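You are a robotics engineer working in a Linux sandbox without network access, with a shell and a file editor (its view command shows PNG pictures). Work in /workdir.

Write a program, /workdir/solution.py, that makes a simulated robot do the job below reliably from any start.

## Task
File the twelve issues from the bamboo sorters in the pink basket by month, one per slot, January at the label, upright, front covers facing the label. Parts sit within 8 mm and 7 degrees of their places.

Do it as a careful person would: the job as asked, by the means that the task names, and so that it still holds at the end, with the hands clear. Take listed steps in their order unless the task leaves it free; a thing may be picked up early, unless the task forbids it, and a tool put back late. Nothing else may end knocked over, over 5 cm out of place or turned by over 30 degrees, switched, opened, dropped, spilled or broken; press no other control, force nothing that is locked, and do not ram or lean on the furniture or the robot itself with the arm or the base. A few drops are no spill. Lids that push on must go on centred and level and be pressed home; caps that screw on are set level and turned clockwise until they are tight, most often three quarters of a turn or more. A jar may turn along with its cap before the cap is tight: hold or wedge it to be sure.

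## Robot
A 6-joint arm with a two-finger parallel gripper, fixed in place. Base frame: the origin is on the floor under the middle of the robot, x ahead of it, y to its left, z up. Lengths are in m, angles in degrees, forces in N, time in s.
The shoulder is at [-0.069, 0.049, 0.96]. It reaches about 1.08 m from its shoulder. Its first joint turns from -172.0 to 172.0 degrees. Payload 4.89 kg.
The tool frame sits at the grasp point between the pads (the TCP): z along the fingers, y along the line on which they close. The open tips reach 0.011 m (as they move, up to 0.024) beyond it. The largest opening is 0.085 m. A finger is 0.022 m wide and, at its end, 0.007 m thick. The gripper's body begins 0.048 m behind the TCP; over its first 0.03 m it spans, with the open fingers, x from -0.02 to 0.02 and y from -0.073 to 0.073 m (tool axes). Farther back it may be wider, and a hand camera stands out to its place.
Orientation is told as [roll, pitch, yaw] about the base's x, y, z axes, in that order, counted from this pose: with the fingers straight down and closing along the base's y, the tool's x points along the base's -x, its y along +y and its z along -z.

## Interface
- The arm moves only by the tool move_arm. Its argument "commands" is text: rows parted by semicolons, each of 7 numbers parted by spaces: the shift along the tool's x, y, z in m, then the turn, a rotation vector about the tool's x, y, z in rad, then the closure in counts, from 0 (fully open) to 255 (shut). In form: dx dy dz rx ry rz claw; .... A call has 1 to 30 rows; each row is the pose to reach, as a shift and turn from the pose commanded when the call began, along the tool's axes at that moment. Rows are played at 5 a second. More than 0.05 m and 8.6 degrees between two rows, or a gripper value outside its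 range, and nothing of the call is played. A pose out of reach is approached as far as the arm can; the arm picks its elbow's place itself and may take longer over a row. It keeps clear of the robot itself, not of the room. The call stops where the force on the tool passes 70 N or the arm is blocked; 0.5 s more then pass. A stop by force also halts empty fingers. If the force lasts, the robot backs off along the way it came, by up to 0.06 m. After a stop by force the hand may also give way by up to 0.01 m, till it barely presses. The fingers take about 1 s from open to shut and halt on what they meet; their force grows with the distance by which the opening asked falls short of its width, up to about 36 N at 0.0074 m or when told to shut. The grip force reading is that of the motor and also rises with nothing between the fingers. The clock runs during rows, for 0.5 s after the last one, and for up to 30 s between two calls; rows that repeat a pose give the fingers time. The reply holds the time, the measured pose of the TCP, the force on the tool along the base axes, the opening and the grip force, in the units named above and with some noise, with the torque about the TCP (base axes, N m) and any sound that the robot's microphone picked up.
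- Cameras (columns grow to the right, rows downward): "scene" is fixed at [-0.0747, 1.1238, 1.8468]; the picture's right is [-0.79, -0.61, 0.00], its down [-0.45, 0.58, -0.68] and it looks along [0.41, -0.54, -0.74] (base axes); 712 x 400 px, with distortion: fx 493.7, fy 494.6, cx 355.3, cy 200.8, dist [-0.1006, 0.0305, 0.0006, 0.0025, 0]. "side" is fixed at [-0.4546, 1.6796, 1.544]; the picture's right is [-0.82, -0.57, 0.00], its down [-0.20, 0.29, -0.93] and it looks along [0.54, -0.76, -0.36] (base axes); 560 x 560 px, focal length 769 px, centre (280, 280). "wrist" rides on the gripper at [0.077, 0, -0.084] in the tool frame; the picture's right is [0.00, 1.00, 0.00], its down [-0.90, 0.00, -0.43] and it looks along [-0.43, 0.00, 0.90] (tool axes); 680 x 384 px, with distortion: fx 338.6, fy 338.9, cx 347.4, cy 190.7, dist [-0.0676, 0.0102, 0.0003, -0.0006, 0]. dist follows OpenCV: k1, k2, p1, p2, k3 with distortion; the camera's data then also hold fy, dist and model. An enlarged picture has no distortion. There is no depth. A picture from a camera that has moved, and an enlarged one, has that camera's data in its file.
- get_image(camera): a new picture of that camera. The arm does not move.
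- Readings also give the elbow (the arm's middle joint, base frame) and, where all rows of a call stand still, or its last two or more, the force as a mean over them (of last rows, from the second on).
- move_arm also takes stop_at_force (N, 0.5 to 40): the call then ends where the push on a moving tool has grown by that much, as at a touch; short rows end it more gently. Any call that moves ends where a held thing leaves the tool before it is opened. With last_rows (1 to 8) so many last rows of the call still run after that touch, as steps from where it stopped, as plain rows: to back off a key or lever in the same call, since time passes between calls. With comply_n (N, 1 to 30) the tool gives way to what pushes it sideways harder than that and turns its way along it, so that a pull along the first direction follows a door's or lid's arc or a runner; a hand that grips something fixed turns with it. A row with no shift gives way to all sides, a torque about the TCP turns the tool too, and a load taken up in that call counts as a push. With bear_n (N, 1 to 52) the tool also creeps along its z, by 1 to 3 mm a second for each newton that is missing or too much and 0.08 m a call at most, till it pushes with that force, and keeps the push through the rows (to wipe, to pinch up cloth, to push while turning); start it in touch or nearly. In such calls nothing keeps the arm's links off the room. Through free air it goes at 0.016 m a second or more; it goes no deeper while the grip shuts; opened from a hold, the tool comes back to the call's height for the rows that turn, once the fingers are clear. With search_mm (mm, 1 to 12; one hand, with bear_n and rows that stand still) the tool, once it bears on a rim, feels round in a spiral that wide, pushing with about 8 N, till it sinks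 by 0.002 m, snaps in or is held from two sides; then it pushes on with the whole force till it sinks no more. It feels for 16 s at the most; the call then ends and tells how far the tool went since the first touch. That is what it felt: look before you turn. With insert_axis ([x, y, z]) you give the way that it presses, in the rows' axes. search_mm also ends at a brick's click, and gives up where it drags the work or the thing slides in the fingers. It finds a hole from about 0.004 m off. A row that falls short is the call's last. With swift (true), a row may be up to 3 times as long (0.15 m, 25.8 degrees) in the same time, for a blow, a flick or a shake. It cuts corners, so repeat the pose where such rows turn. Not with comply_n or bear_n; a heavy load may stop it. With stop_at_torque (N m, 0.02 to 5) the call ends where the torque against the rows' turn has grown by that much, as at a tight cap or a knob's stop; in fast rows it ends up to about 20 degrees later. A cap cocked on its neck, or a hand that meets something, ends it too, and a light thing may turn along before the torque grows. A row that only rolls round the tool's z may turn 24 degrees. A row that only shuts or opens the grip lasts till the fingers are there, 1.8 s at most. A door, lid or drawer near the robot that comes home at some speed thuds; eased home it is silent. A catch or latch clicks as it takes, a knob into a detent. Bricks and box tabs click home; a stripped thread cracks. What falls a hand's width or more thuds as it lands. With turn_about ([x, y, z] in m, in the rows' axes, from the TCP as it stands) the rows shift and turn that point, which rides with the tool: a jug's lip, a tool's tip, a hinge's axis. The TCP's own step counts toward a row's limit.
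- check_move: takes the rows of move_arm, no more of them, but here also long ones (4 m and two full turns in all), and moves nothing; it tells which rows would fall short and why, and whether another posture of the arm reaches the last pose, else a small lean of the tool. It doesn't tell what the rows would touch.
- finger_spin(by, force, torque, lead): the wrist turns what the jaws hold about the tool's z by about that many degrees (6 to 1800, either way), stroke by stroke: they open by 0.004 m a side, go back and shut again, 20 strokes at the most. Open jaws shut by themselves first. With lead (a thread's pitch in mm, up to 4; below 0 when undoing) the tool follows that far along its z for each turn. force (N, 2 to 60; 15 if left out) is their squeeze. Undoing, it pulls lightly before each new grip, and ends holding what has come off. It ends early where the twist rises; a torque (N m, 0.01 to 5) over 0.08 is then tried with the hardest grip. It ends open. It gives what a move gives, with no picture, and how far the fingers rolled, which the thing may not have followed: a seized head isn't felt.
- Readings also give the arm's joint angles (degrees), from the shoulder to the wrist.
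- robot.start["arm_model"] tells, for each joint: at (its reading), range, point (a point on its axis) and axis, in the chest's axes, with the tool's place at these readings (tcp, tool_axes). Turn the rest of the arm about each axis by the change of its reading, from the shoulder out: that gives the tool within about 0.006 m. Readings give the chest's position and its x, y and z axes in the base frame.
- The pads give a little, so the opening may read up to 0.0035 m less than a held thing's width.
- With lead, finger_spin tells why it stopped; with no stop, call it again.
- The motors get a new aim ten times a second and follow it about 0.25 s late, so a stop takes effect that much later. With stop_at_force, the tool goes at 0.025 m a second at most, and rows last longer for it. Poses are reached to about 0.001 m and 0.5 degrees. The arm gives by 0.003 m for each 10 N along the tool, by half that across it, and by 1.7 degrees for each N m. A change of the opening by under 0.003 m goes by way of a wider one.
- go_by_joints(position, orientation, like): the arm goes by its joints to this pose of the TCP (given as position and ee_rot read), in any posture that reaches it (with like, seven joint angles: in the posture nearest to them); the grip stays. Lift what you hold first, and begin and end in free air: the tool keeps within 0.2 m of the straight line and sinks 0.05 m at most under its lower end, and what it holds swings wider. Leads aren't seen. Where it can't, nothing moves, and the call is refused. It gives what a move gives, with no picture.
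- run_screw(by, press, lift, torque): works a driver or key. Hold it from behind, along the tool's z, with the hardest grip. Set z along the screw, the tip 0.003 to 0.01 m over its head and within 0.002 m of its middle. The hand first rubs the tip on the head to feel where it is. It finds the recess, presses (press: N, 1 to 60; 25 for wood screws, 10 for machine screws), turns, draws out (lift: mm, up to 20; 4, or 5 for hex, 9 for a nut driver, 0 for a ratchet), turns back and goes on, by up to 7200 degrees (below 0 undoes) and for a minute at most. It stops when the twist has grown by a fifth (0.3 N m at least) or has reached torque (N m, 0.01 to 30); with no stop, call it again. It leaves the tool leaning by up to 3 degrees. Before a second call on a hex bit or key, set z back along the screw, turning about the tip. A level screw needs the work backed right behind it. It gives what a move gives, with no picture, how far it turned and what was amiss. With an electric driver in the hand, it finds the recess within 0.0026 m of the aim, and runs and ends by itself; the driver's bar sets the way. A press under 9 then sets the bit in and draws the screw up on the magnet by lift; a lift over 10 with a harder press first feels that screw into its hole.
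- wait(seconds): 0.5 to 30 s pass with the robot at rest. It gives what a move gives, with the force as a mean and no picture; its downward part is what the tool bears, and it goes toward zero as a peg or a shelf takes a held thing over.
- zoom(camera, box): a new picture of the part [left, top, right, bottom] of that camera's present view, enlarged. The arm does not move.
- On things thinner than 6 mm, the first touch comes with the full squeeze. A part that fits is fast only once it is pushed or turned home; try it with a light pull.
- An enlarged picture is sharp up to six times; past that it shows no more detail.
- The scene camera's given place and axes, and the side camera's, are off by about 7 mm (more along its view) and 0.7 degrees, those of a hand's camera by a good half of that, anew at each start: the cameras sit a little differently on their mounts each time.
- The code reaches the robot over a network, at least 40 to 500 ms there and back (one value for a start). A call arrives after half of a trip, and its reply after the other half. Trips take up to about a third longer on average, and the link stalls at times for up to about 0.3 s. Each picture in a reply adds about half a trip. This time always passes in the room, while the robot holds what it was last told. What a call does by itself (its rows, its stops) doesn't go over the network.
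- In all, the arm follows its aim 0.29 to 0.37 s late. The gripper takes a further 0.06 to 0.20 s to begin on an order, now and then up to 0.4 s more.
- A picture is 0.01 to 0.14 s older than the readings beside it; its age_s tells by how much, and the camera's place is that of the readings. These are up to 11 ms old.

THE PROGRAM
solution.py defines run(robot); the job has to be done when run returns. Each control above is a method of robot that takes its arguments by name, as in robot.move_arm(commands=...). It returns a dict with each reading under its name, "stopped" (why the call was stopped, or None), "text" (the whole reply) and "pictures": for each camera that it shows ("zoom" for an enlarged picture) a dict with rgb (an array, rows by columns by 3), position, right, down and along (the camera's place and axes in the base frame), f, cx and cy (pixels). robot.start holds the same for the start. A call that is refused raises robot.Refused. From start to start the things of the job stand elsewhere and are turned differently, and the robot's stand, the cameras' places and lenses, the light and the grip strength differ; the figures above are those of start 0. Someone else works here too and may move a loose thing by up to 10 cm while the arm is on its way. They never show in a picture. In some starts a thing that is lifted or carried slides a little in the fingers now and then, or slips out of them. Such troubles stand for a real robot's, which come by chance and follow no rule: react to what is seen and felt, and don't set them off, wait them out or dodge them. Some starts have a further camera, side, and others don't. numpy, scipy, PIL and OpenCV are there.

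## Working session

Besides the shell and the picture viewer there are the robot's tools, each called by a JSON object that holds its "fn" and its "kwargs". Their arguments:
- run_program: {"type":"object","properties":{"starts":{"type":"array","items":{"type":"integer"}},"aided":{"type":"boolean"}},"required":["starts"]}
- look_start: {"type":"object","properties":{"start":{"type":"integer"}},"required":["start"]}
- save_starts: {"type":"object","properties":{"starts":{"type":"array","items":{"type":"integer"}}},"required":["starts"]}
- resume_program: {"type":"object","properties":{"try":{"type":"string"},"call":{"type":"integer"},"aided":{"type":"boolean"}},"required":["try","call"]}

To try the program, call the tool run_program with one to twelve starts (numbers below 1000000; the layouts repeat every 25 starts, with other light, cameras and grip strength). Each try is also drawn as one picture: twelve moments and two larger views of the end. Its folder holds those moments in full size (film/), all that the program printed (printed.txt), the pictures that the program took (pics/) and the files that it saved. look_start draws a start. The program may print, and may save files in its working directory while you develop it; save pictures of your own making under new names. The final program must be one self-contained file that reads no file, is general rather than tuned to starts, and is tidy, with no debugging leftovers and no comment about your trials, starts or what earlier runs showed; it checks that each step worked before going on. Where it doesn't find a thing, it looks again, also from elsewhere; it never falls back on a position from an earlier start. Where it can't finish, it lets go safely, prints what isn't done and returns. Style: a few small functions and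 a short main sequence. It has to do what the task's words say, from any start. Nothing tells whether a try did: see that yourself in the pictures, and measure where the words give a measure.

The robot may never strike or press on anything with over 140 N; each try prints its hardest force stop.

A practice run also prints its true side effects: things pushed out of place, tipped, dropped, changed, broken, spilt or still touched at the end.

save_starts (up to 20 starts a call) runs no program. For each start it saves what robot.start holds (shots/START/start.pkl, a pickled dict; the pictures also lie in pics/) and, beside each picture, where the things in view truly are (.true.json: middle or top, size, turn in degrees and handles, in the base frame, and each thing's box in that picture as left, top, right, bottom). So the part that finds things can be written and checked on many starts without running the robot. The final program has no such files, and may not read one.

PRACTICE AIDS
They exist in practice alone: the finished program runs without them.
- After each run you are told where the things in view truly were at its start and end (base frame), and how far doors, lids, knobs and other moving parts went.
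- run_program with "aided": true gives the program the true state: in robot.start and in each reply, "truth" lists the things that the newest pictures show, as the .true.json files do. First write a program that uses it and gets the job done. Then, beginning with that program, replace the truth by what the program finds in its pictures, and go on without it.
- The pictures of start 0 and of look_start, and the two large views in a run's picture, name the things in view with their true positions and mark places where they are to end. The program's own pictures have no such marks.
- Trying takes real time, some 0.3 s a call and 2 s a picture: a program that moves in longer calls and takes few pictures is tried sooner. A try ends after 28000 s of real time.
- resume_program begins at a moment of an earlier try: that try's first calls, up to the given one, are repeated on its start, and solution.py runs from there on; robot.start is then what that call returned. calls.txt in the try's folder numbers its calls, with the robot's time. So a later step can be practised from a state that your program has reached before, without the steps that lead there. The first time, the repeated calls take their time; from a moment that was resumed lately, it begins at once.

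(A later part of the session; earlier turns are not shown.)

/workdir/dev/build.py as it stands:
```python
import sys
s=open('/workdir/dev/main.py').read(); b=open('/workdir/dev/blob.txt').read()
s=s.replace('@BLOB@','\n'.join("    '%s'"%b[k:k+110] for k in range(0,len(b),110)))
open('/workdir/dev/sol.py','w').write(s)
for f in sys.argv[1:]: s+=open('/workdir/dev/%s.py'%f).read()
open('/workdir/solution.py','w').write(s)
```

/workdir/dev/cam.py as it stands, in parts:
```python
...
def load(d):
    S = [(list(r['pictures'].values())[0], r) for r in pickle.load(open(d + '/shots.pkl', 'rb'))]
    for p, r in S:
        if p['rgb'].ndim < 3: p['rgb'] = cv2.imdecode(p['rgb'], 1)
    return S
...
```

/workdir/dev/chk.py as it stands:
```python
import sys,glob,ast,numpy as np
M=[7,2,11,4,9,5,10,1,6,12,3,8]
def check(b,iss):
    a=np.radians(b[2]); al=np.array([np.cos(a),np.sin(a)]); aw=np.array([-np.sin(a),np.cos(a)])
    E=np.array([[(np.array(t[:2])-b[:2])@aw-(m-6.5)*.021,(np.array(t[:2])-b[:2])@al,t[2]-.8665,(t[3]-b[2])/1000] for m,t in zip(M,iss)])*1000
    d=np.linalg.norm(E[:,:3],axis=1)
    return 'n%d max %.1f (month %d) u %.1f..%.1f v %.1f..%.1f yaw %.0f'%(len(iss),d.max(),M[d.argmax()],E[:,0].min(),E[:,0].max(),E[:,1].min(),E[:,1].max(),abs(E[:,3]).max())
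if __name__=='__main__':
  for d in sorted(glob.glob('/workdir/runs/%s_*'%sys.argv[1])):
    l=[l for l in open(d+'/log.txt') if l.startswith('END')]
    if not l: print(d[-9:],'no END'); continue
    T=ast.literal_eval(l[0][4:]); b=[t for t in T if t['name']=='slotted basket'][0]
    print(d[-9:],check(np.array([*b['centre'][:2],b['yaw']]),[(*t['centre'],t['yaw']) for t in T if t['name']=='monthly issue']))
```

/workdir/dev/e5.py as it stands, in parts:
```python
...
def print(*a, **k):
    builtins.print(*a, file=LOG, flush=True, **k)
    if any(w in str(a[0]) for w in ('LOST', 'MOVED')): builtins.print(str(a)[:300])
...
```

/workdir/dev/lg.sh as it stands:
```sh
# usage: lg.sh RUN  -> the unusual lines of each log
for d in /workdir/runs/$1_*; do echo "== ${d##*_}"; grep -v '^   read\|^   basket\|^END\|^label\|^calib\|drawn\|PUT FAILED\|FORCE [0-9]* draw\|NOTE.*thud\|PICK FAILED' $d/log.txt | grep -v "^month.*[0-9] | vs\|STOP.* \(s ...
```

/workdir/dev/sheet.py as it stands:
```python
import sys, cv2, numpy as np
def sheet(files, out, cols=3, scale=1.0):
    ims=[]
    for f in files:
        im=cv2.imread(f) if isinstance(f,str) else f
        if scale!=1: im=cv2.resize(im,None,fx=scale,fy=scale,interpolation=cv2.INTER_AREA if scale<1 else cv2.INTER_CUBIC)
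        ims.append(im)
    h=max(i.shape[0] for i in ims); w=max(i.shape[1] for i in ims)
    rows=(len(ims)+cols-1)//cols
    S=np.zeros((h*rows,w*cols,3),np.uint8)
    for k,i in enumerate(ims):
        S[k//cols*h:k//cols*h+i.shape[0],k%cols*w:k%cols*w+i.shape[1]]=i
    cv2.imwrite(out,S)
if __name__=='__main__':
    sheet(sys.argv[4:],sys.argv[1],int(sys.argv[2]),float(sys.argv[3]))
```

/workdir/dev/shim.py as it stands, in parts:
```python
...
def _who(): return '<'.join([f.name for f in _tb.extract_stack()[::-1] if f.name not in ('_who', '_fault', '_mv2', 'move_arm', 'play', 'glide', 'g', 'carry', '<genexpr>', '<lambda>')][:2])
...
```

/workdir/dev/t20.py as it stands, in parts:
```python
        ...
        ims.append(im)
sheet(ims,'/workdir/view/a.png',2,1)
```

```bash
cd /workdir; python3 dev/chk.py 018; grep -c SHIFT runs/018_*/log.txt | tr '\n' ' '; grep -h " IN .*OFF" runs/018_*/log.txt | cut -c1-70; sed -n '/^# -* handling/,$p' dev/main.py | wc -l; awk 'length>125{print FNR": "length}' dev/main.py
```

```text
_start153 n12 max 4.5 (month 10) u 2.6..4.3 v -1.4..1.9 yaw 0
_start154 n12 max 5.2 (month 8) u 1.4..3.5 v 0.2..4.5 yaw 0
_start155 n12 max 5.1 (month 6) u 1.9..3.7 v -0.8..3.8 yaw 1
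_start157 n12 max 4.3 (month 11) u -2.7..3.9 v -1.8..0.6 yaw 0
_start158 n12 max 5.5 (month 4) u -1.2..4.0 v -4.6..-0.1 yaw 0
_start160 n12 max 3.8 (month 2) u 1.9..3.7 v -0.9..0.9 yaw 0
runs/018_start153/log.txt:5 runs/018_start154/log.txt:5 runs/018_start155/log.txt:2 runs/018_start157/log.txt:3 runs/018_start158/log.txt:6 runs/018_start160/log.txt:6 month 12 t127 f 0.79 IN u -146.8 v -8.2 yaw 0.0 OFF | vs centre u 0.4 
month 5 t678 f 0.85 IN u 1.1 v 8.8 yaw -0.0 OFF | vs centre u 1.5 v -0
month 3 t458 f 0.80 IN u 111.6 v -12.0 yaw -0.5 OFF | vs centre u 4.3 
month 10 t266 f 0.80 IN u 0.9 v -11.4 yaw -0.1 OFF | vs centre u -2.6 
156
151: 138
157: 135
242: 129
300: 132
432: 128
477: 127
488: 139
647: 127
```

```bash
cd /workdir; cat > dev/fault3.py <<'E'


import random as _rd
_CAP = 700
def _fault(s, k):
    who = _who(); rows = [[float(x) for x in r.split()] for r in k['commands'].split('; ')]
    if who != 'bring_over<put_in_slot' or len(rows) < 8 or abs(rows[-1][2]) > 0.1 or _rd.random() > 0.6: return None
    cut = _rd.randint(0, len(rows) - 1)
    rows = [r[:6] + [255 if i < cut else 230] for i, r in enumerate(rows)][:cut + 4]
    k['commands'] = '; '.join(' '.join('%.5f' % x for x in r[:6]) + ' %d' % r[6] for r in rows[:30])
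    return 'carry %d' % cut
E
python3 dev/build.py shim fault3
```

```text
(no output)
```

{"fn": "run_program", "kwargs": {"starts": [175,177,178,180,181,182,184,186], "aided": true}}

```text
start 175: the program ran to its end; ended at 289 s after 82 calls; force stops 0; side effects: none; picture: runs/019_start175/film.png
truly, at the start (base frame, m): slotted basket middle [0.552, 0.54, 0.769], turned -42.0 degrees; monthly issue middle [0.234, 0.66, 0.87], turned -41.0 degrees; monthly issue middle [0.258, 0.683, 0.87], turned -41.0 degrees; monthly issue middle [0.281, 0.709, 0.87], turned 139.0 degrees; monthly issue middle [0.301, 0.736, 0.87], turned 139.0 degrees; monthly issue middle [0.328, 0.758, 0.87], turned -41.0 degrees; monthly issue middle [0.348, 0.786, 0.87], turned -41.0 degrees; monthly issue middle [0.628, 0.243, 0.87], turned -49.0 degrees; monthly issue middle [0.654, 0.265, 0.87], turned -49.0 degrees; monthly issue middle [0.684, 0.283, 0.87], turned 131.0 degrees; monthly issue middle [0.709, 0.306, 0.87], turned -49.0 degrees; monthly issue middle [0.735, 0.328, 0.87], turned -49.0 degrees; monthly issue middle [0.759, 0.352, 0.87], turned -49.0 degrees; bamboo sorter middle [0.294, 0.724, 0.757], turned -41.0 degrees
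truly, at the end (base frame, m): slotted basket middle [0.552, 0.54, 0.769], turned -42.0 degrees; monthly issue middle [0.234, 0.66, 0.87], turned -41.0 degrees; monthly issue middle [0.258, 0.683, 0.87], turned -41.0 degrees; monthly issue middle [0.281, 0.709, 0.87], turned 139.0 degrees; monthly issue middle [0.301, 0.736, 0.87], turned 139.0 degrees; monthly issue middle [0.328, 0.758, 0.87], turned -41.0 degrees; monthly issue middle [0.348, 0.786, 0.87], turned -41.0 degrees; monthly issue middle [0.628, 0.243, 0.87], turned -49.0 degrees; monthly issue middle [0.654, 0.265, 0.87], turned -49.0 degrees; monthly issue middle [0.677, 0.277, 0.869], turned 131.0 degrees; monthly issue middle [0.792, 0.21, 0.833], turned 131.0 degrees; monthly issue middle [0.735, 0.328, 0.87], turned -49.0 degrees; monthly issue middle [0.759, 0.352, 0.87], turned -49.0 degrees
truly, parts that move: parcel scale tare button slides from 0 (shut) to 2 (open) mm: -0 at the start, -0 to -0 on the way, -0 at the end
Not filed: January, February, March, April, May, June, July, August, September, October, November, December

start 177: the program ran to its end; ended at 299 s after 83 calls; force stops 0; side effects: none; picture: runs/019_start177/film.png
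truly, at the start (base frame, m): slotted basket middle [0.54, 0.514, 0.769], turned -46.0 degrees; monthly issue middle [0.256, 0.636, 0.87], turned -50.0 degrees; monthly issue middle [0.283, 0.656, 0.87], turned -50.0 degrees; monthly issue middle [0.309, 0.678, 0.87], turned 130.0 degrees; monthly issue middle [0.333, 0.702, 0.87], turned 130.0 degrees; monthly issue middle [0.363, 0.719, 0.87], turned -50.0 degrees; monthly issue middle [0.387, 0.744, 0.87], turned -50.0 degrees; monthly issue middle [0.674, 0.22, 0.87], turned -43.0 degrees; monthly issue middle [0.697, 0.245, 0.87], turned -43.0 degrees; monthly issue middle [0.724, 0.266, 0.87], turned 137.0 degrees; monthly issue middle [0.747, 0.291, 0.87], turned -43.0 degrees; monthly issue middle [0.77, 0.316, 0.87], turned -43.0 degrees; monthly issue middle [0.791, 0.343, 0.87], turned -43.0 degrees; bamboo sorter middle [0.325, 0.691, 0.757], turned -50.0 degrees
truly, at the end (base frame, m): slotted basket middle [0.54, 0.514, 0.769], turned -46.0 degrees; monthly issue middle [0.256, 0.636, 0.87], turned -50.0 degrees; monthly issue middle [0.283, 0.656, 0.87], turned -50.0 degrees; monthly issue middle [0.309, 0.678, 0.87], turned 130.0 degrees; monthly issue middle [0.333, 0.702, 0.87], turned 130.0 degrees; monthly issue middle [0.363, 0.719, 0.87], turned -50.0 degrees; monthly issue middle [0.387, 0.744, 0.87], turned -50.0 degrees; monthly issue middle [0.674, 0.22, 0.87], turned -43.0 degrees; monthly issue middle [0.697, 0.245, 0.87], turned -43.0 degrees; monthly issue middle [0.718, 0.259, 0.869], turned 137.0 degrees; monthly issue middle [0.846, 0.194, 0.832], turned 138.0 degrees; monthly issue middle [0.772, 0.317, 0.869], turned -43.0 degrees; monthly issue middle [0.791, 0.343, 0.87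], turned -43.0 degrees
Not filed: January, February, March, April, May, June, July, August, September, October, November, December

start 178: the program ran to its end; ended at 356 s after 113 calls; force stops 0; side effects: none; picture: runs/019_start178/film.png
truly, at the start (base frame, m): slotted basket middle [0.605, 0.478, 0.769], turned -46.0 degrees; monthly issue middle [0.303, 0.593, 0.87], turned -50.0 degrees; monthly issue middle [0.331, 0.613, 0.87], turned -50.0 degrees; monthly issue middle [0.357, 0.634, 0.87], turned 130.0 degrees; monthly issue middle [0.381, 0.658, 0.87], turned 130.0 degrees; monthly issue middle [0.411, 0.676, 0.87], turned -50.0 degrees; monthly issue middle [0.435, 0.7, 0.87], turned -50.0 degrees; monthly issue middle [0.702, 0.177, 0.87], turned -39.0 degrees; monthly issue middle [0.724, 0.203, 0.87], turned -39.0 degrees; monthly issue middle [0.75, 0.225, 0.87], turned 141.0 degrees; monthly issue middle [0.771, 0.252, 0.87], turned -39.0 degrees; monthly issue middle [0.793, 0.278, 0.87], turned -39.0 degrees; monthly issue middle [0.812, 0.306, 0.87], turned -39.0 degrees; bamboo sorter middle [0.756, 0.238, 0.757], turned -39.0 degrees
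truly, at the end (base frame, m): slotted basket middle [0.605, 0.478, 0.769], turned -46.0 degrees; monthly issue middle [0.303, 0.593, 0.87], turned -50.0 degrees; monthly issue middle [0.331, 0.613, 0.87], turned -50.0 degrees; monthly issue middle [0.378, 0.46, 0.822], turned 143.0 degrees; monthly issue middle [0.381, 0.659, 0.87], turned 130.0 degrees; monthly issue middle [0.411, 0.676, 0.87], turned -50.0 degrees; monthly issue middle [0.442, 0.705, 0.869], turned -50.0 degrees; monthly issue middle [0.702, 0.177, 0.87], turned -39.0 degrees; monthly issue middle [0.724, 0.203, 0.87], turned -39.0 degrees; monthly issue middle [0.75, 0.225, 0.87], turned 141.0 degrees; monthly issue middle [0.688, 0.558, 0.866], turned -46.0 degrees; monthly issue middle [0.793, 0.278, 0.87], turned -39.0 degrees; monthly issue middle [0.812, 0.306, 0.87], turned -39.0 degrees
truly, parts that move: front half of issue eighteen turns from 0 (shut) to 178 (open) degrees: -0 at the start, -0 to -0 on the way, -0 at the end
Not filed: January, February, March, April, May, June, July, August, September, October, November

start 180: the program ran to its end; ended at 286 s after 82 calls; force stops 0; side effects: none; picture: runs/019_start180/film.png
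truly, at the start (base frame, m): slotted basket middle [0.443, 0.552, 0.769], turned -50.0 degrees; monthly issue middle [0.162, 0.66, 0.87], turned -42.0 degrees; monthly issue middle [0.187, 0.683, 0.87], turned -42.0 degrees; monthly issue middle [0.21, 0.708, 0.87], turned 138.0 degrees; monthly issue middle [0.231, 0.735, 0.87], turned 138.0 degrees; monthly issue middle [0.258, 0.756, 0.87], turned -42.0 degrees; monthly issue middle [0.279, 0.783, 0.87], turned -42.0 degrees; monthly issue middle [0.589, 0.231, 0.87], turned -40.0 degrees; monthly issue middle [0.611, 0.258, 0.87], turned -40.0 degrees; monthly issue middle [0.637, 0.28, 0.87], turned 140.0 degrees; monthly issue middle [0.659, 0.306, 0.87], turned -40.0 degrees; monthly issue middle [0.681, 0.332, 0.87], turned -40.0 degrees; monthly issue middle [0.701, 0.36, 0.87], turned -40.0 degrees
truly, at the end (base frame, m): slotted basket middle [0.443, 0.552, 0.769], turned -50.0 degrees; monthly issue middle [0.162, 0.66, 0.87], turned -42.0 degrees; monthly issue middle [0.187, 0.683, 0.87], turned -42.0 degrees; monthly issue middle [0.21, 0.708, 0.87], turned 138.0 degrees; monthly issue middle [0.231, 0.735, 0.87], turned 138.0 degrees; monthly issue middle [0.258, 0.766, 0.869], turned -43.0 degrees; monthly issue middle [0.279, 0.783, 0.87], turned -42.0 degrees; monthly issue middle [0.589, 0.232, 0.87], turned -40.0 degrees; monthly issue middle [0.611, 0.258, 0.87], turned -40.0 degrees; monthly issue middle [0.637, 0.28, 0.87], turned 140.0 degrees; monthly issue middle [0.437, 0.562, 0.899], turned -52.0 degrees; monthly issue middle [0.681, 0.332, 0.87], turned -40.0 degrees; monthly issue middle [0.701, 0.36, 0.87], turned -40.0 degrees
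truly, parts that move: parcel scale tare button slides from 0 (shut) to 2 (open) mm: -0 at the start, -0 to -0 on the way, -0 at the end
Not filed: January, February, March, April, May, June, July, August, September, October, November, December

start 181: the program ran to its end; ended at 471 s after 142 calls; force stops 0; side effects: none; picture: runs/019_start181/film.png
truly, at the start (base frame, m): slotted basket middle [0.583, 0.526, 0.769], turned -48.0 degrees; monthly issue middle [0.309, 0.655, 0.87], turned -36.0 degrees; monthly issue middle [0.331, 0.681, 0.87], turned -36.0 degrees; monthly issue middle [0.351, 0.709, 0.87], turned 144.0 degrees; monthly issue middle [0.368, 0.738, 0.87], turned 144.0 degrees; monthly issue middle [0.393, 0.762, 0.87], turned -36.0 degrees; monthly issue middle [0.41, 0.792, 0.87], turned -36.0 degrees; monthly issue middle [0.692, 0.246, 0.87], turned -45.0 degrees; monthly issue middle [0.716, 0.27, 0.87], turned -45.0 degrees; monthly issue middle [0.744, 0.29, 0.87], turned 135.0 degrees; monthly issue middle [0.768, 0.314, 0.87], turned -45.0 degrees; monthly issue middle [0.792, 0.338, 0.87], turned -45.0 degrees; monthly issue middle [0.814, 0.364, 0.87], turned -45.0 degrees; bamboo sorter middle [0.752, 0.302, 0.757], turned -45.0 degrees
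truly, at the end (base frame, m): slotted basket middle [0.583, 0.526, 0.769], turned -48.0 degrees; monthly issue middle [0.309, 0.655, 0.87], turned -36.0 degrees; monthly issue middle [0.333, 0.684, 0.869], turned -36.0 degrees; monthly issue middle [0.655, 0.593, 0.867], turned -48.0 degrees; monthly issue middle [0.368, 0.738, 0.87], turned 144.0 degrees; monthly issue middle [0.393, 0.762, 0.87], turned -36.0 degrees; monthly issue middle [0.41, 0.792, 0.87], turned -36.0 degrees; monthly issue middle [0.502, 0.507, 0.887], turned -48.0 degrees; monthly issue middle [0.714, 0.268, 0.869], turned -45.0 degrees; monthly issue middle [0.744, 0.29, 0.87], turned 135.0 degrees; monthly issue middle [0.671, 0.605, 0.867], turned -48.0 degrees; monthly issue middle [0.792, 0.338, 0.87], turned -45.0 degrees; monthly issue middle [0.814, 0.364, 0.87], turned -45.0 degrees
truly, parts that move: front half of issue eighteen turns from 0 (shut) to 178 (open) degrees: -0 at the start, -0 to -0 on the way, -0 at the end
Not filed: January, February, March, April, May, June, July, August, September, October

start 182: the program ran to its end; ended at 429 s after 146 calls; force stops 0; side effects: none; picture: runs/019_start182/film.png
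truly, at the start (base frame, m): slotted basket middle [0.483, 0.512, 0.769], turned -44.0 degrees; monthly issue middle [0.201, 0.622, 0.87], turned -49.0 degrees; monthly issue middle [0.229, 0.642, 0.87], turned -49.0 degrees; monthly issue middle [0.254, 0.664, 0.87], turned 131.0 degrees; monthly issue middle [0.278, 0.689, 0.87], turned 131.0 degrees; monthly issue middle [0.308, 0.706, 0.87], turned -49.0 degrees; monthly issue middle [0.332, 0.731, 0.87], turned -49.0 degrees; monthly issue middle [0.58, 0.239, 0.87], turned -44.0 degrees; monthly issue middle [0.604, 0.263, 0.87], turned -44.0 degrees; monthly issue middle [0.632, 0.284, 0.87], turned 136.0 degrees; monthly issue middle [0.655, 0.308, 0.87], turned -44.0 degrees; monthly issue middle [0.679, 0.332, 0.87], turned -44.0 degrees; monthly issue middle [0.701, 0.359, 0.87], turned -44.0 degrees
truly, at the end (base frame, m): slotted basket middle [0.483, 0.512, 0.769], turned -44.0 degrees; monthly issue middle [0.201, 0.622, 0.87], turned -49.0 degrees; monthly issue middle [0.229, 0.642, 0.87], turned -49.0 degrees; monthly issue middle [0.49, 0.475, 0.822], turned 57.0 degrees; monthly issue middle [0.278, 0.689, 0.87], turned 131.0 degrees; monthly issue middle [0.308, 0.706, 0.87], turned -49.0 degrees; monthly issue middle [0.332, 0.731, 0.87], turned -49.0 degrees; monthly issue middle [0.58, 0.239, 0.87], turned -44.0 degrees; monthly issue middle [0.598, 0.256, 0.869], turned -44.0 degrees; monthly issue middle [0.644, 0.274, 0.869], turned 136.0 degrees; monthly issue middle [0.567, 0.597, 0.866], turned -44.0 degrees; monthly issue middle [0.681, 0.331, 0.869], turned -44.0 degrees; monthly issue middle [0.701, 0.359, 0.87], turned -44.0 degrees
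truly, parts that move: parcel scale tare button slides from 0 (shut) to 2 (open) mm: -0 at the start, -0 to -0 on the way, -0 at the end; front half of issue eighteen turns from 0 (shut) to 178 (open) degrees: -0 at the start, -0 to -0 on the way, -0 at the end
Not filed: January, February, March, April, May, June, July, August, September, October, November

start 184: the program ran to its end; ended at 287 s after 82 calls; force stops 0; side effects: none; picture: runs/019_start184/film.png
truly, at the start (base frame, m): slotted basket middle [0.61, 0.499, 0.769], turned -47.0 degrees; monthly issue middle [0.349, 0.615, 0.87], turned -45.0 degrees; monthly issue middle [0.375, 0.637, 0.87], turned -45.0 degrees; monthly issue middle [0.399, 0.661, 0.87], turned 135.0 degrees; monthly issue middle [0.421, 0.687, 0.87], turned 135.0 degrees; monthly issue middle [0.449, 0.707, 0.87], turned -45.0 degrees; monthly issue middle [0.471, 0.733, 0.87], turned -45.0 degrees; monthly issue middle [0.733, 0.236, 0.87], turned -49.0 degrees; monthly issue middle [0.759, 0.258, 0.87], turned -49.0 degrees; monthly issue middle [0.788, 0.275, 0.87], turned 131.0 degrees; monthly issue middle [0.814, 0.298, 0.87], turned -49.0 degrees; monthly issue middle [0.84, 0.32, 0.87], turned -49.0 degrees; monthly issue middle [0.864, 0.344, 0.87], turned -49.0 degrees
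truly, at the end (base frame, m): slotted basket middle [0.61, 0.499, 0.769], turned -47.0 degrees; monthly issue middle [0.349, 0.615, 0.87], turned -45.0 degrees; monthly issue middle [0.375, 0.637, 0.87], turned -45.0 degrees; monthly issue middle [0.405, 0.667, 0.869], turned 135.0 degrees; monthly issue middle [0.421, 0.687, 0.87], turned 135.0 degrees; monthly issue middle [0.449, 0.707, 0.87], turned -45.0 degrees; monthly issue middle [0.471, 0.733, 0.87], turned -45.0 degrees; monthly issue middle [0.733, 0.236, 0.87], turned -49.0 degrees; monthly issue middle [0.759, 0.258, 0.87], turned -49.0 degrees; monthly issue middle [0.789, 0.275, 0.87], turned 131.0 degrees; monthly issue middle [0.544, 0.507, 0.891], turned -36.0 degrees; monthly issue middle [0.84, 0.32, 0.87], turned -49.0 degrees; monthly issue middle [0.864, 0.344, 0.87], turned -49.0 degrees
truly, parts that move: parcel scale tare button slides from 0 (shut) to 2 (open) mm: -0 at the start, -0 to -0 on the way, -0 at the end
Not filed: January, February, March, April, May, June, July, August, September, October, November, December

start 186: the program ran to its end; ended at 291 s after 82 calls; force stops 0; side effects: none; picture: runs/019_start186/film.png
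truly, at the start (base frame, m): slotted basket middle [0.508, 0.569, 0.769], turned -42.0 degrees; monthly issue middle [0.2, 0.694, 0.87], turned -39.0 degrees; monthly issue middle [0.224, 0.719, 0.87], turned -39.0 degrees; monthly issue middle [0.246, 0.745, 0.87], turned 141.0 degrees; monthly issue middle [0.265, 0.773, 0.87], turned 141.0 degrees; monthly issue middle [0.291, 0.796, 0.87], turned -39.0 degrees; monthly issue middle [0.31, 0.824, 0.87], turned -39.0 degrees; monthly issue middle [0.608, 0.279, 0.87], turned -43.0 degrees; monthly issue middle [0.631, 0.303, 0.87], turned -43.0 degrees; monthly issue middle [0.659, 0.324, 0.87], turned 137.0 degrees; monthly issue middle [0.682, 0.349, 0.87], turned -43.0 degrees; monthly issue middle [0.706, 0.374, 0.87], turned -43.0 degrees; monthly issue middle [0.727, 0.4, 0.87], turned -43.0 degrees
truly, at the end (base frame, m): slotted basket middle [0.508, 0.569, 0.769], turned -42.0 degrees; monthly issue middle [0.2, 0.694, 0.87], turned -39.0 degrees; monthly issue middle [0.224, 0.719, 0.87], turned -39.0 degrees; monthly issue middle [0.246, 0.745, 0.87], turned 141.0 degrees; monthly issue middle [0.265, 0.773, 0.87], turned 141.0 degrees; monthly issue middle [0.291, 0.796, 0.87], turned -39.0 degrees; monthly issue middle [0.31, 0.824, 0.87], turned -39.0 degrees; monthly issue middle [0.608, 0.279, 0.87], turned -43.0 degrees; monthly issue middle [0.631, 0.303, 0.87], turned -43.0 degrees; monthly issue middle [0.653, 0.318, 0.869], turned 137.0 degrees; monthly issue middle [0.78, 0.261, 0.833], turned 165.0 degrees; monthly issue middle [0.706, 0.374, 0.87], turned -43.0 degrees; monthly issue middle [0.727, 0.4, 0.87], turned -43.0 degrees
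truly, parts that move: parcel scale tare button slides from 0 (shut) to 2 (open) mm: -0 at the start, -0 to -0 on the way, -0 at the end
Not filed: January, February, March, April, May, June, July, August, September, October, November, December
```

```bash
cd /workdir; grep -H -E "FAKE|MISSING" runs/019_*/log.txt | sed "s/runs.019_start//; s/.log.txt://; s/'name': 'monthly issue', //; s/'size': [^]]*\], //" | cut -c1-200; python3 - <<'E'
import sys,glob; sys.path.insert(0,'dev')
from cam import *
from sheet import sheet
ims=[]
for s in (175,178,180,181,182,184):
    S=load('runs/019_start%d'%s)
    looks=[(p,r) for p,r in S if 'fits' in r and 'mount' in r and 'read' not in r]
    for p,r in (looks[-1],S[-1]):
        im=np.ascontiguousarray((255*(p['rgb']/255.)**0.7).astype(np.uint8)[...,::-1]); im=cv2.resize(im,(680,384)); cv2.putText(im,str(s),(5,20),0,0.7,(0,255,255),2); ims.append(im)
sheet(ims,'view/a.png',4,0.7)
E
```

```text
175   STOP 38 101.1 bring_over<put_in_slot FAKE carry 6 [0.5674, 0.4425, 1.3243] [0.4, 0.4, 0.0] 0.0
175MISSING 12 [{'centre': [0.792, 0.21, 0.833], 'yaw': 131.0, 'tilt': 94, 'foot_top_z': [0.72, 0.946]}]
177   STOP 39 102.5 bring_over<put_in_slot FAKE carry 3 [0.6328, 0.3699, 1.3238] [0.1, -0.1, 1.0] 0.0001
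177MISSING 12 [{'centre': [0.846, 0.194, 0.832], 'yaw': 138.0, 'tilt': 94, 'foot_top_z': [0.72, 0.944]}]
178   STOP 69 171.3 bring_over<put_in_slot FAKE carry 10 [0.4775, 0.5181, 1.3253] [0.3, -0.2, 0.9] 0.0
178MISSING 11 [{'centre': [0.378, 0.46, 0.822], 'yaw': 143.0, 'tilt': 90, 'foot_top_z': [0.72, 0.923]}]
180   STOP 38 98.8 bring_over<put_in_slot FAKE carry 13 [0.4429, 0.5451, 1.3259] [0.2, -0.6, 0.1] 0.0002
180MISSING 12 [{'centre': [0.437, 0.562, 0.899], 'yaw': -52.0, 'tilt': 29, 'foot_top_z': [0.729, 1.069]}]
181   STOP 98 269.8 bring_over<put_in_slot FAKE carry 9 [0.5518, 0.4482, 1.3255] [0.8, 0.4, 0.4] 0.0
181MISSING 10 [{'centre': [0.502, 0.507, 0.887], 'yaw': -48.0, 'tilt': 60, 'foot_top_z': [0.729, 1.045]}]
182   STOP 54 131.7 bring_over<put_in_slot FAKE carry 1 [0.5928, 0.3786, 1.3263] [-0.2, 0.4, -0.6] 0.0
182   STOP 102 244.2 bring_over<put_in_slot FAKE carry 13 [0.4223, 0.5606, 1.3256] [-0.7, -0.3, 0.6] 0.0
182MISSING 11 [{'centre': [0.49, 0.475, 0.822], 'yaw': 57.0, 'tilt': 85, 'foot_top_z': [0.796, 0.848]}]
184   STOP 38 100.4 bring_over<put_in_slot FAKE carry 13 [0.5578, 0.4513, 1.3256] [0.4, -0.5, 0.3] 0.0
184MISSING 12 [{'centre': [0.544, 0.507, 0.891], 'yaw': -36.0, 'tilt': 56, 'foot_top_z': [0.729, 1.053]}]
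186   STOP 38 101.4 bring_over<put_in_slot FAKE carry 4 [0.5589, 0.4493, 1.3265] [-0.8, 0.9, 0.8] 0.0
186MISSING 12 [{'centre': [0.78, 0.261, 0.833], 'yaw': 165.0, 'tilt': 94, 'foot_top_z': [0.72, 0.945]}]
```

View /workdir/view/a.png

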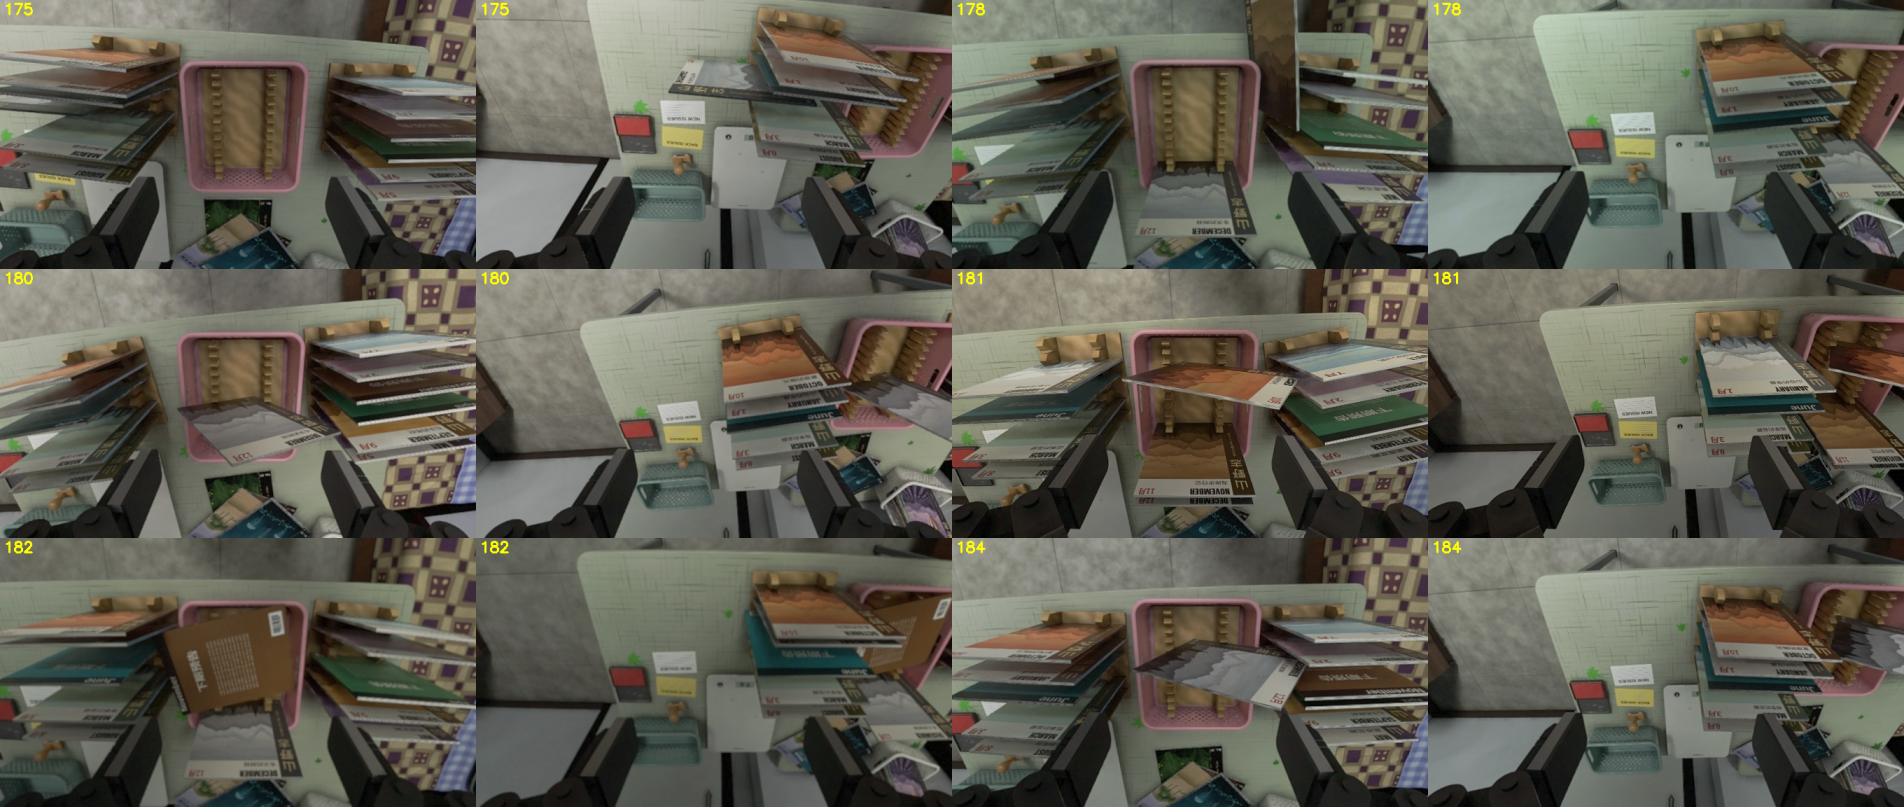

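```bash
cd /workdir; cp dev/main.py dev/main_018.py; awk 'length>120{print FNR": "$0}' dev/main.py; wc dev/main.py dev/blob.txt; python3 -m pyflakes dev/sol.py 2>&1 | head
```

```text
73:     side = heading(90 + np.degrees(np.arctan2(wrist[1], wrist[0]) - np.arcsin(0.134 / max(np.hypot(*wrist[:2]), 0.134))))
139:         return cv2.remap(image, pixels, None, cv2.INTER_LINEAR, borderMode=cv2.BORDER_REPLICATE).reshape(points.shape[:-1])
151:         return np.array(self.reply['position']), Rotation.from_euler('xyz', self.reply['ee_rot'], degrees=True).as_matrix() @ FINGERS_DOWN
157:         self.place, self.axes = place + 0.25 * np.clip(read_place - place, -0.002, 0.002), axes @ turn(np.clip(twist, -0.4, 0.4), 0.25)
178:             rows += [(start + k / count * (end - start), start_axes @ turn(spin, k / count)) for k in range(1, count + 1)]
242:     grid = points[:, None] + offsets[:, None] * outward[:, None] + np.reshape([-0.002, 0, 0.002], (3, 1, 1, 1)) * onward[:, None]
257:     To calibrate is to fit the camera's mount too, on the whole rim of the empty basket. Later on, issues hide the far end.
300:     basket, ends, sides = max((fit_basket([view], guess) for guess in (last, spot_again(view, last))), key=lambda fit: sum(fit[1:]))
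357:     clarity = np.array([np.var(np.diff(view.sample(view.grey, aim + sides * heading(y) + depths * heading(y + 90)).mean(1)))
417:         """How to turn the hand for the grip, so that the cover faces the label once the hand is square to the basket."""
432:                 if other.month != month and self.basket.holds(other.top) and first <= self.basket.slot_under(other.top) <= last]
437:         near = max([1] + [number for number in range(1, own + 1) if radius(self.basket.slot(number)) < UPRIGHT_REACH_HIGH])
457:         if sure and (np.linalg.norm(basket.middle - self.basket.middle) > 0.007 or abs(basket.yaw - self.basket.yaw) > 2):
477:         places = [(side, depth) for depth in (-0.06, 0.04, -0.14) for side in (0, -0.3, 0.3)] + [(-0.45, -0.06), (0.45, -0.06)]
482:             self.read(self.basket.middle + side * self.basket.along + depth * self.basket.away, self.basket.yaw, 0.22, 0.32)
488:         return {month for number in (10, 6, 2) for month, issue in self.read(self.basket.slot(number), self.basket.yaw, 0.11, 0.22).items()
647:     print('Not filed: ' + ', '.join(calendar.month_name[month] for month in sorted(left)) if left else 'All twelve are filed.')
  647  3762 30561 dev/main.py
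    0     1  3298 dev/blob.txt
  647  3763 33859 total
python3.13: No module named pyflakes
```

```bash
cd /workdir; python3 - <<'E'
import glob,re
for d in sorted(glob.glob('runs/01[5678]_*')):
    L=[l for l in open(d+'/log.txt') if re.match(r'\s+read \d+ 0.11 ',l)]
    if not L: continue
    best={}
    for l in L[-3:]:
        for m,s in re.findall(r'(\d+)[fb]:([\d.]+)',l): best[int(m)]=max(best.get(int(m),0),float(s))
    print(d[5:].replace('_start',':'),len(L),sorted(set(range(1,13))-set(best)),min(best.values()),end=' | ')
E
```

```text
015:100 3 [] 0.76 | 015:101 3 [] 0.79 | 015:102 3 [] 0.77 | 015:103 3 [] 0.78 | 015:104 3 [2] 0.8 | 015:105 3 [] 0.72 | 015:106 3 [] 0.75 | 015:107 3 [] 0.76 | 015:108 3 [11] 0.68 | 015:109 3 [] 0.8 | 015:110 3 [] 0.73 | 015:111 3 [] 0.79 | 016:125 3 [] 0.79 | 016:126 3 [] 0.76 | 016:127 3 [] 0.79 | 016:128 3 [] 0.79 | 016:129 3 [] 0.8 | 016:130 3 [] 0.79 | 016:131 3 [] 0.76 | 016:132 3 [] 0.72 | 016:133 3 [] 0.75 | 016:134 3 [] 0.81 | 016:135 3 [] 0.75 | 016:136 3 [6] 0.68 | 017:150 3 [] 0.67 | 017:151 3 [] 0.78 | 017:152 3 [11] 0.77 | 017:161 3 [] 0.73 | 018:153 3 [] 0.82 | 018:154 3 [] 0.79 | 018:155 3 [] 0.75 | 018:157 3 [7] 0.65 | 018:158 3 [] 0.81 | 018:160 3 [] 0.79 | 
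```

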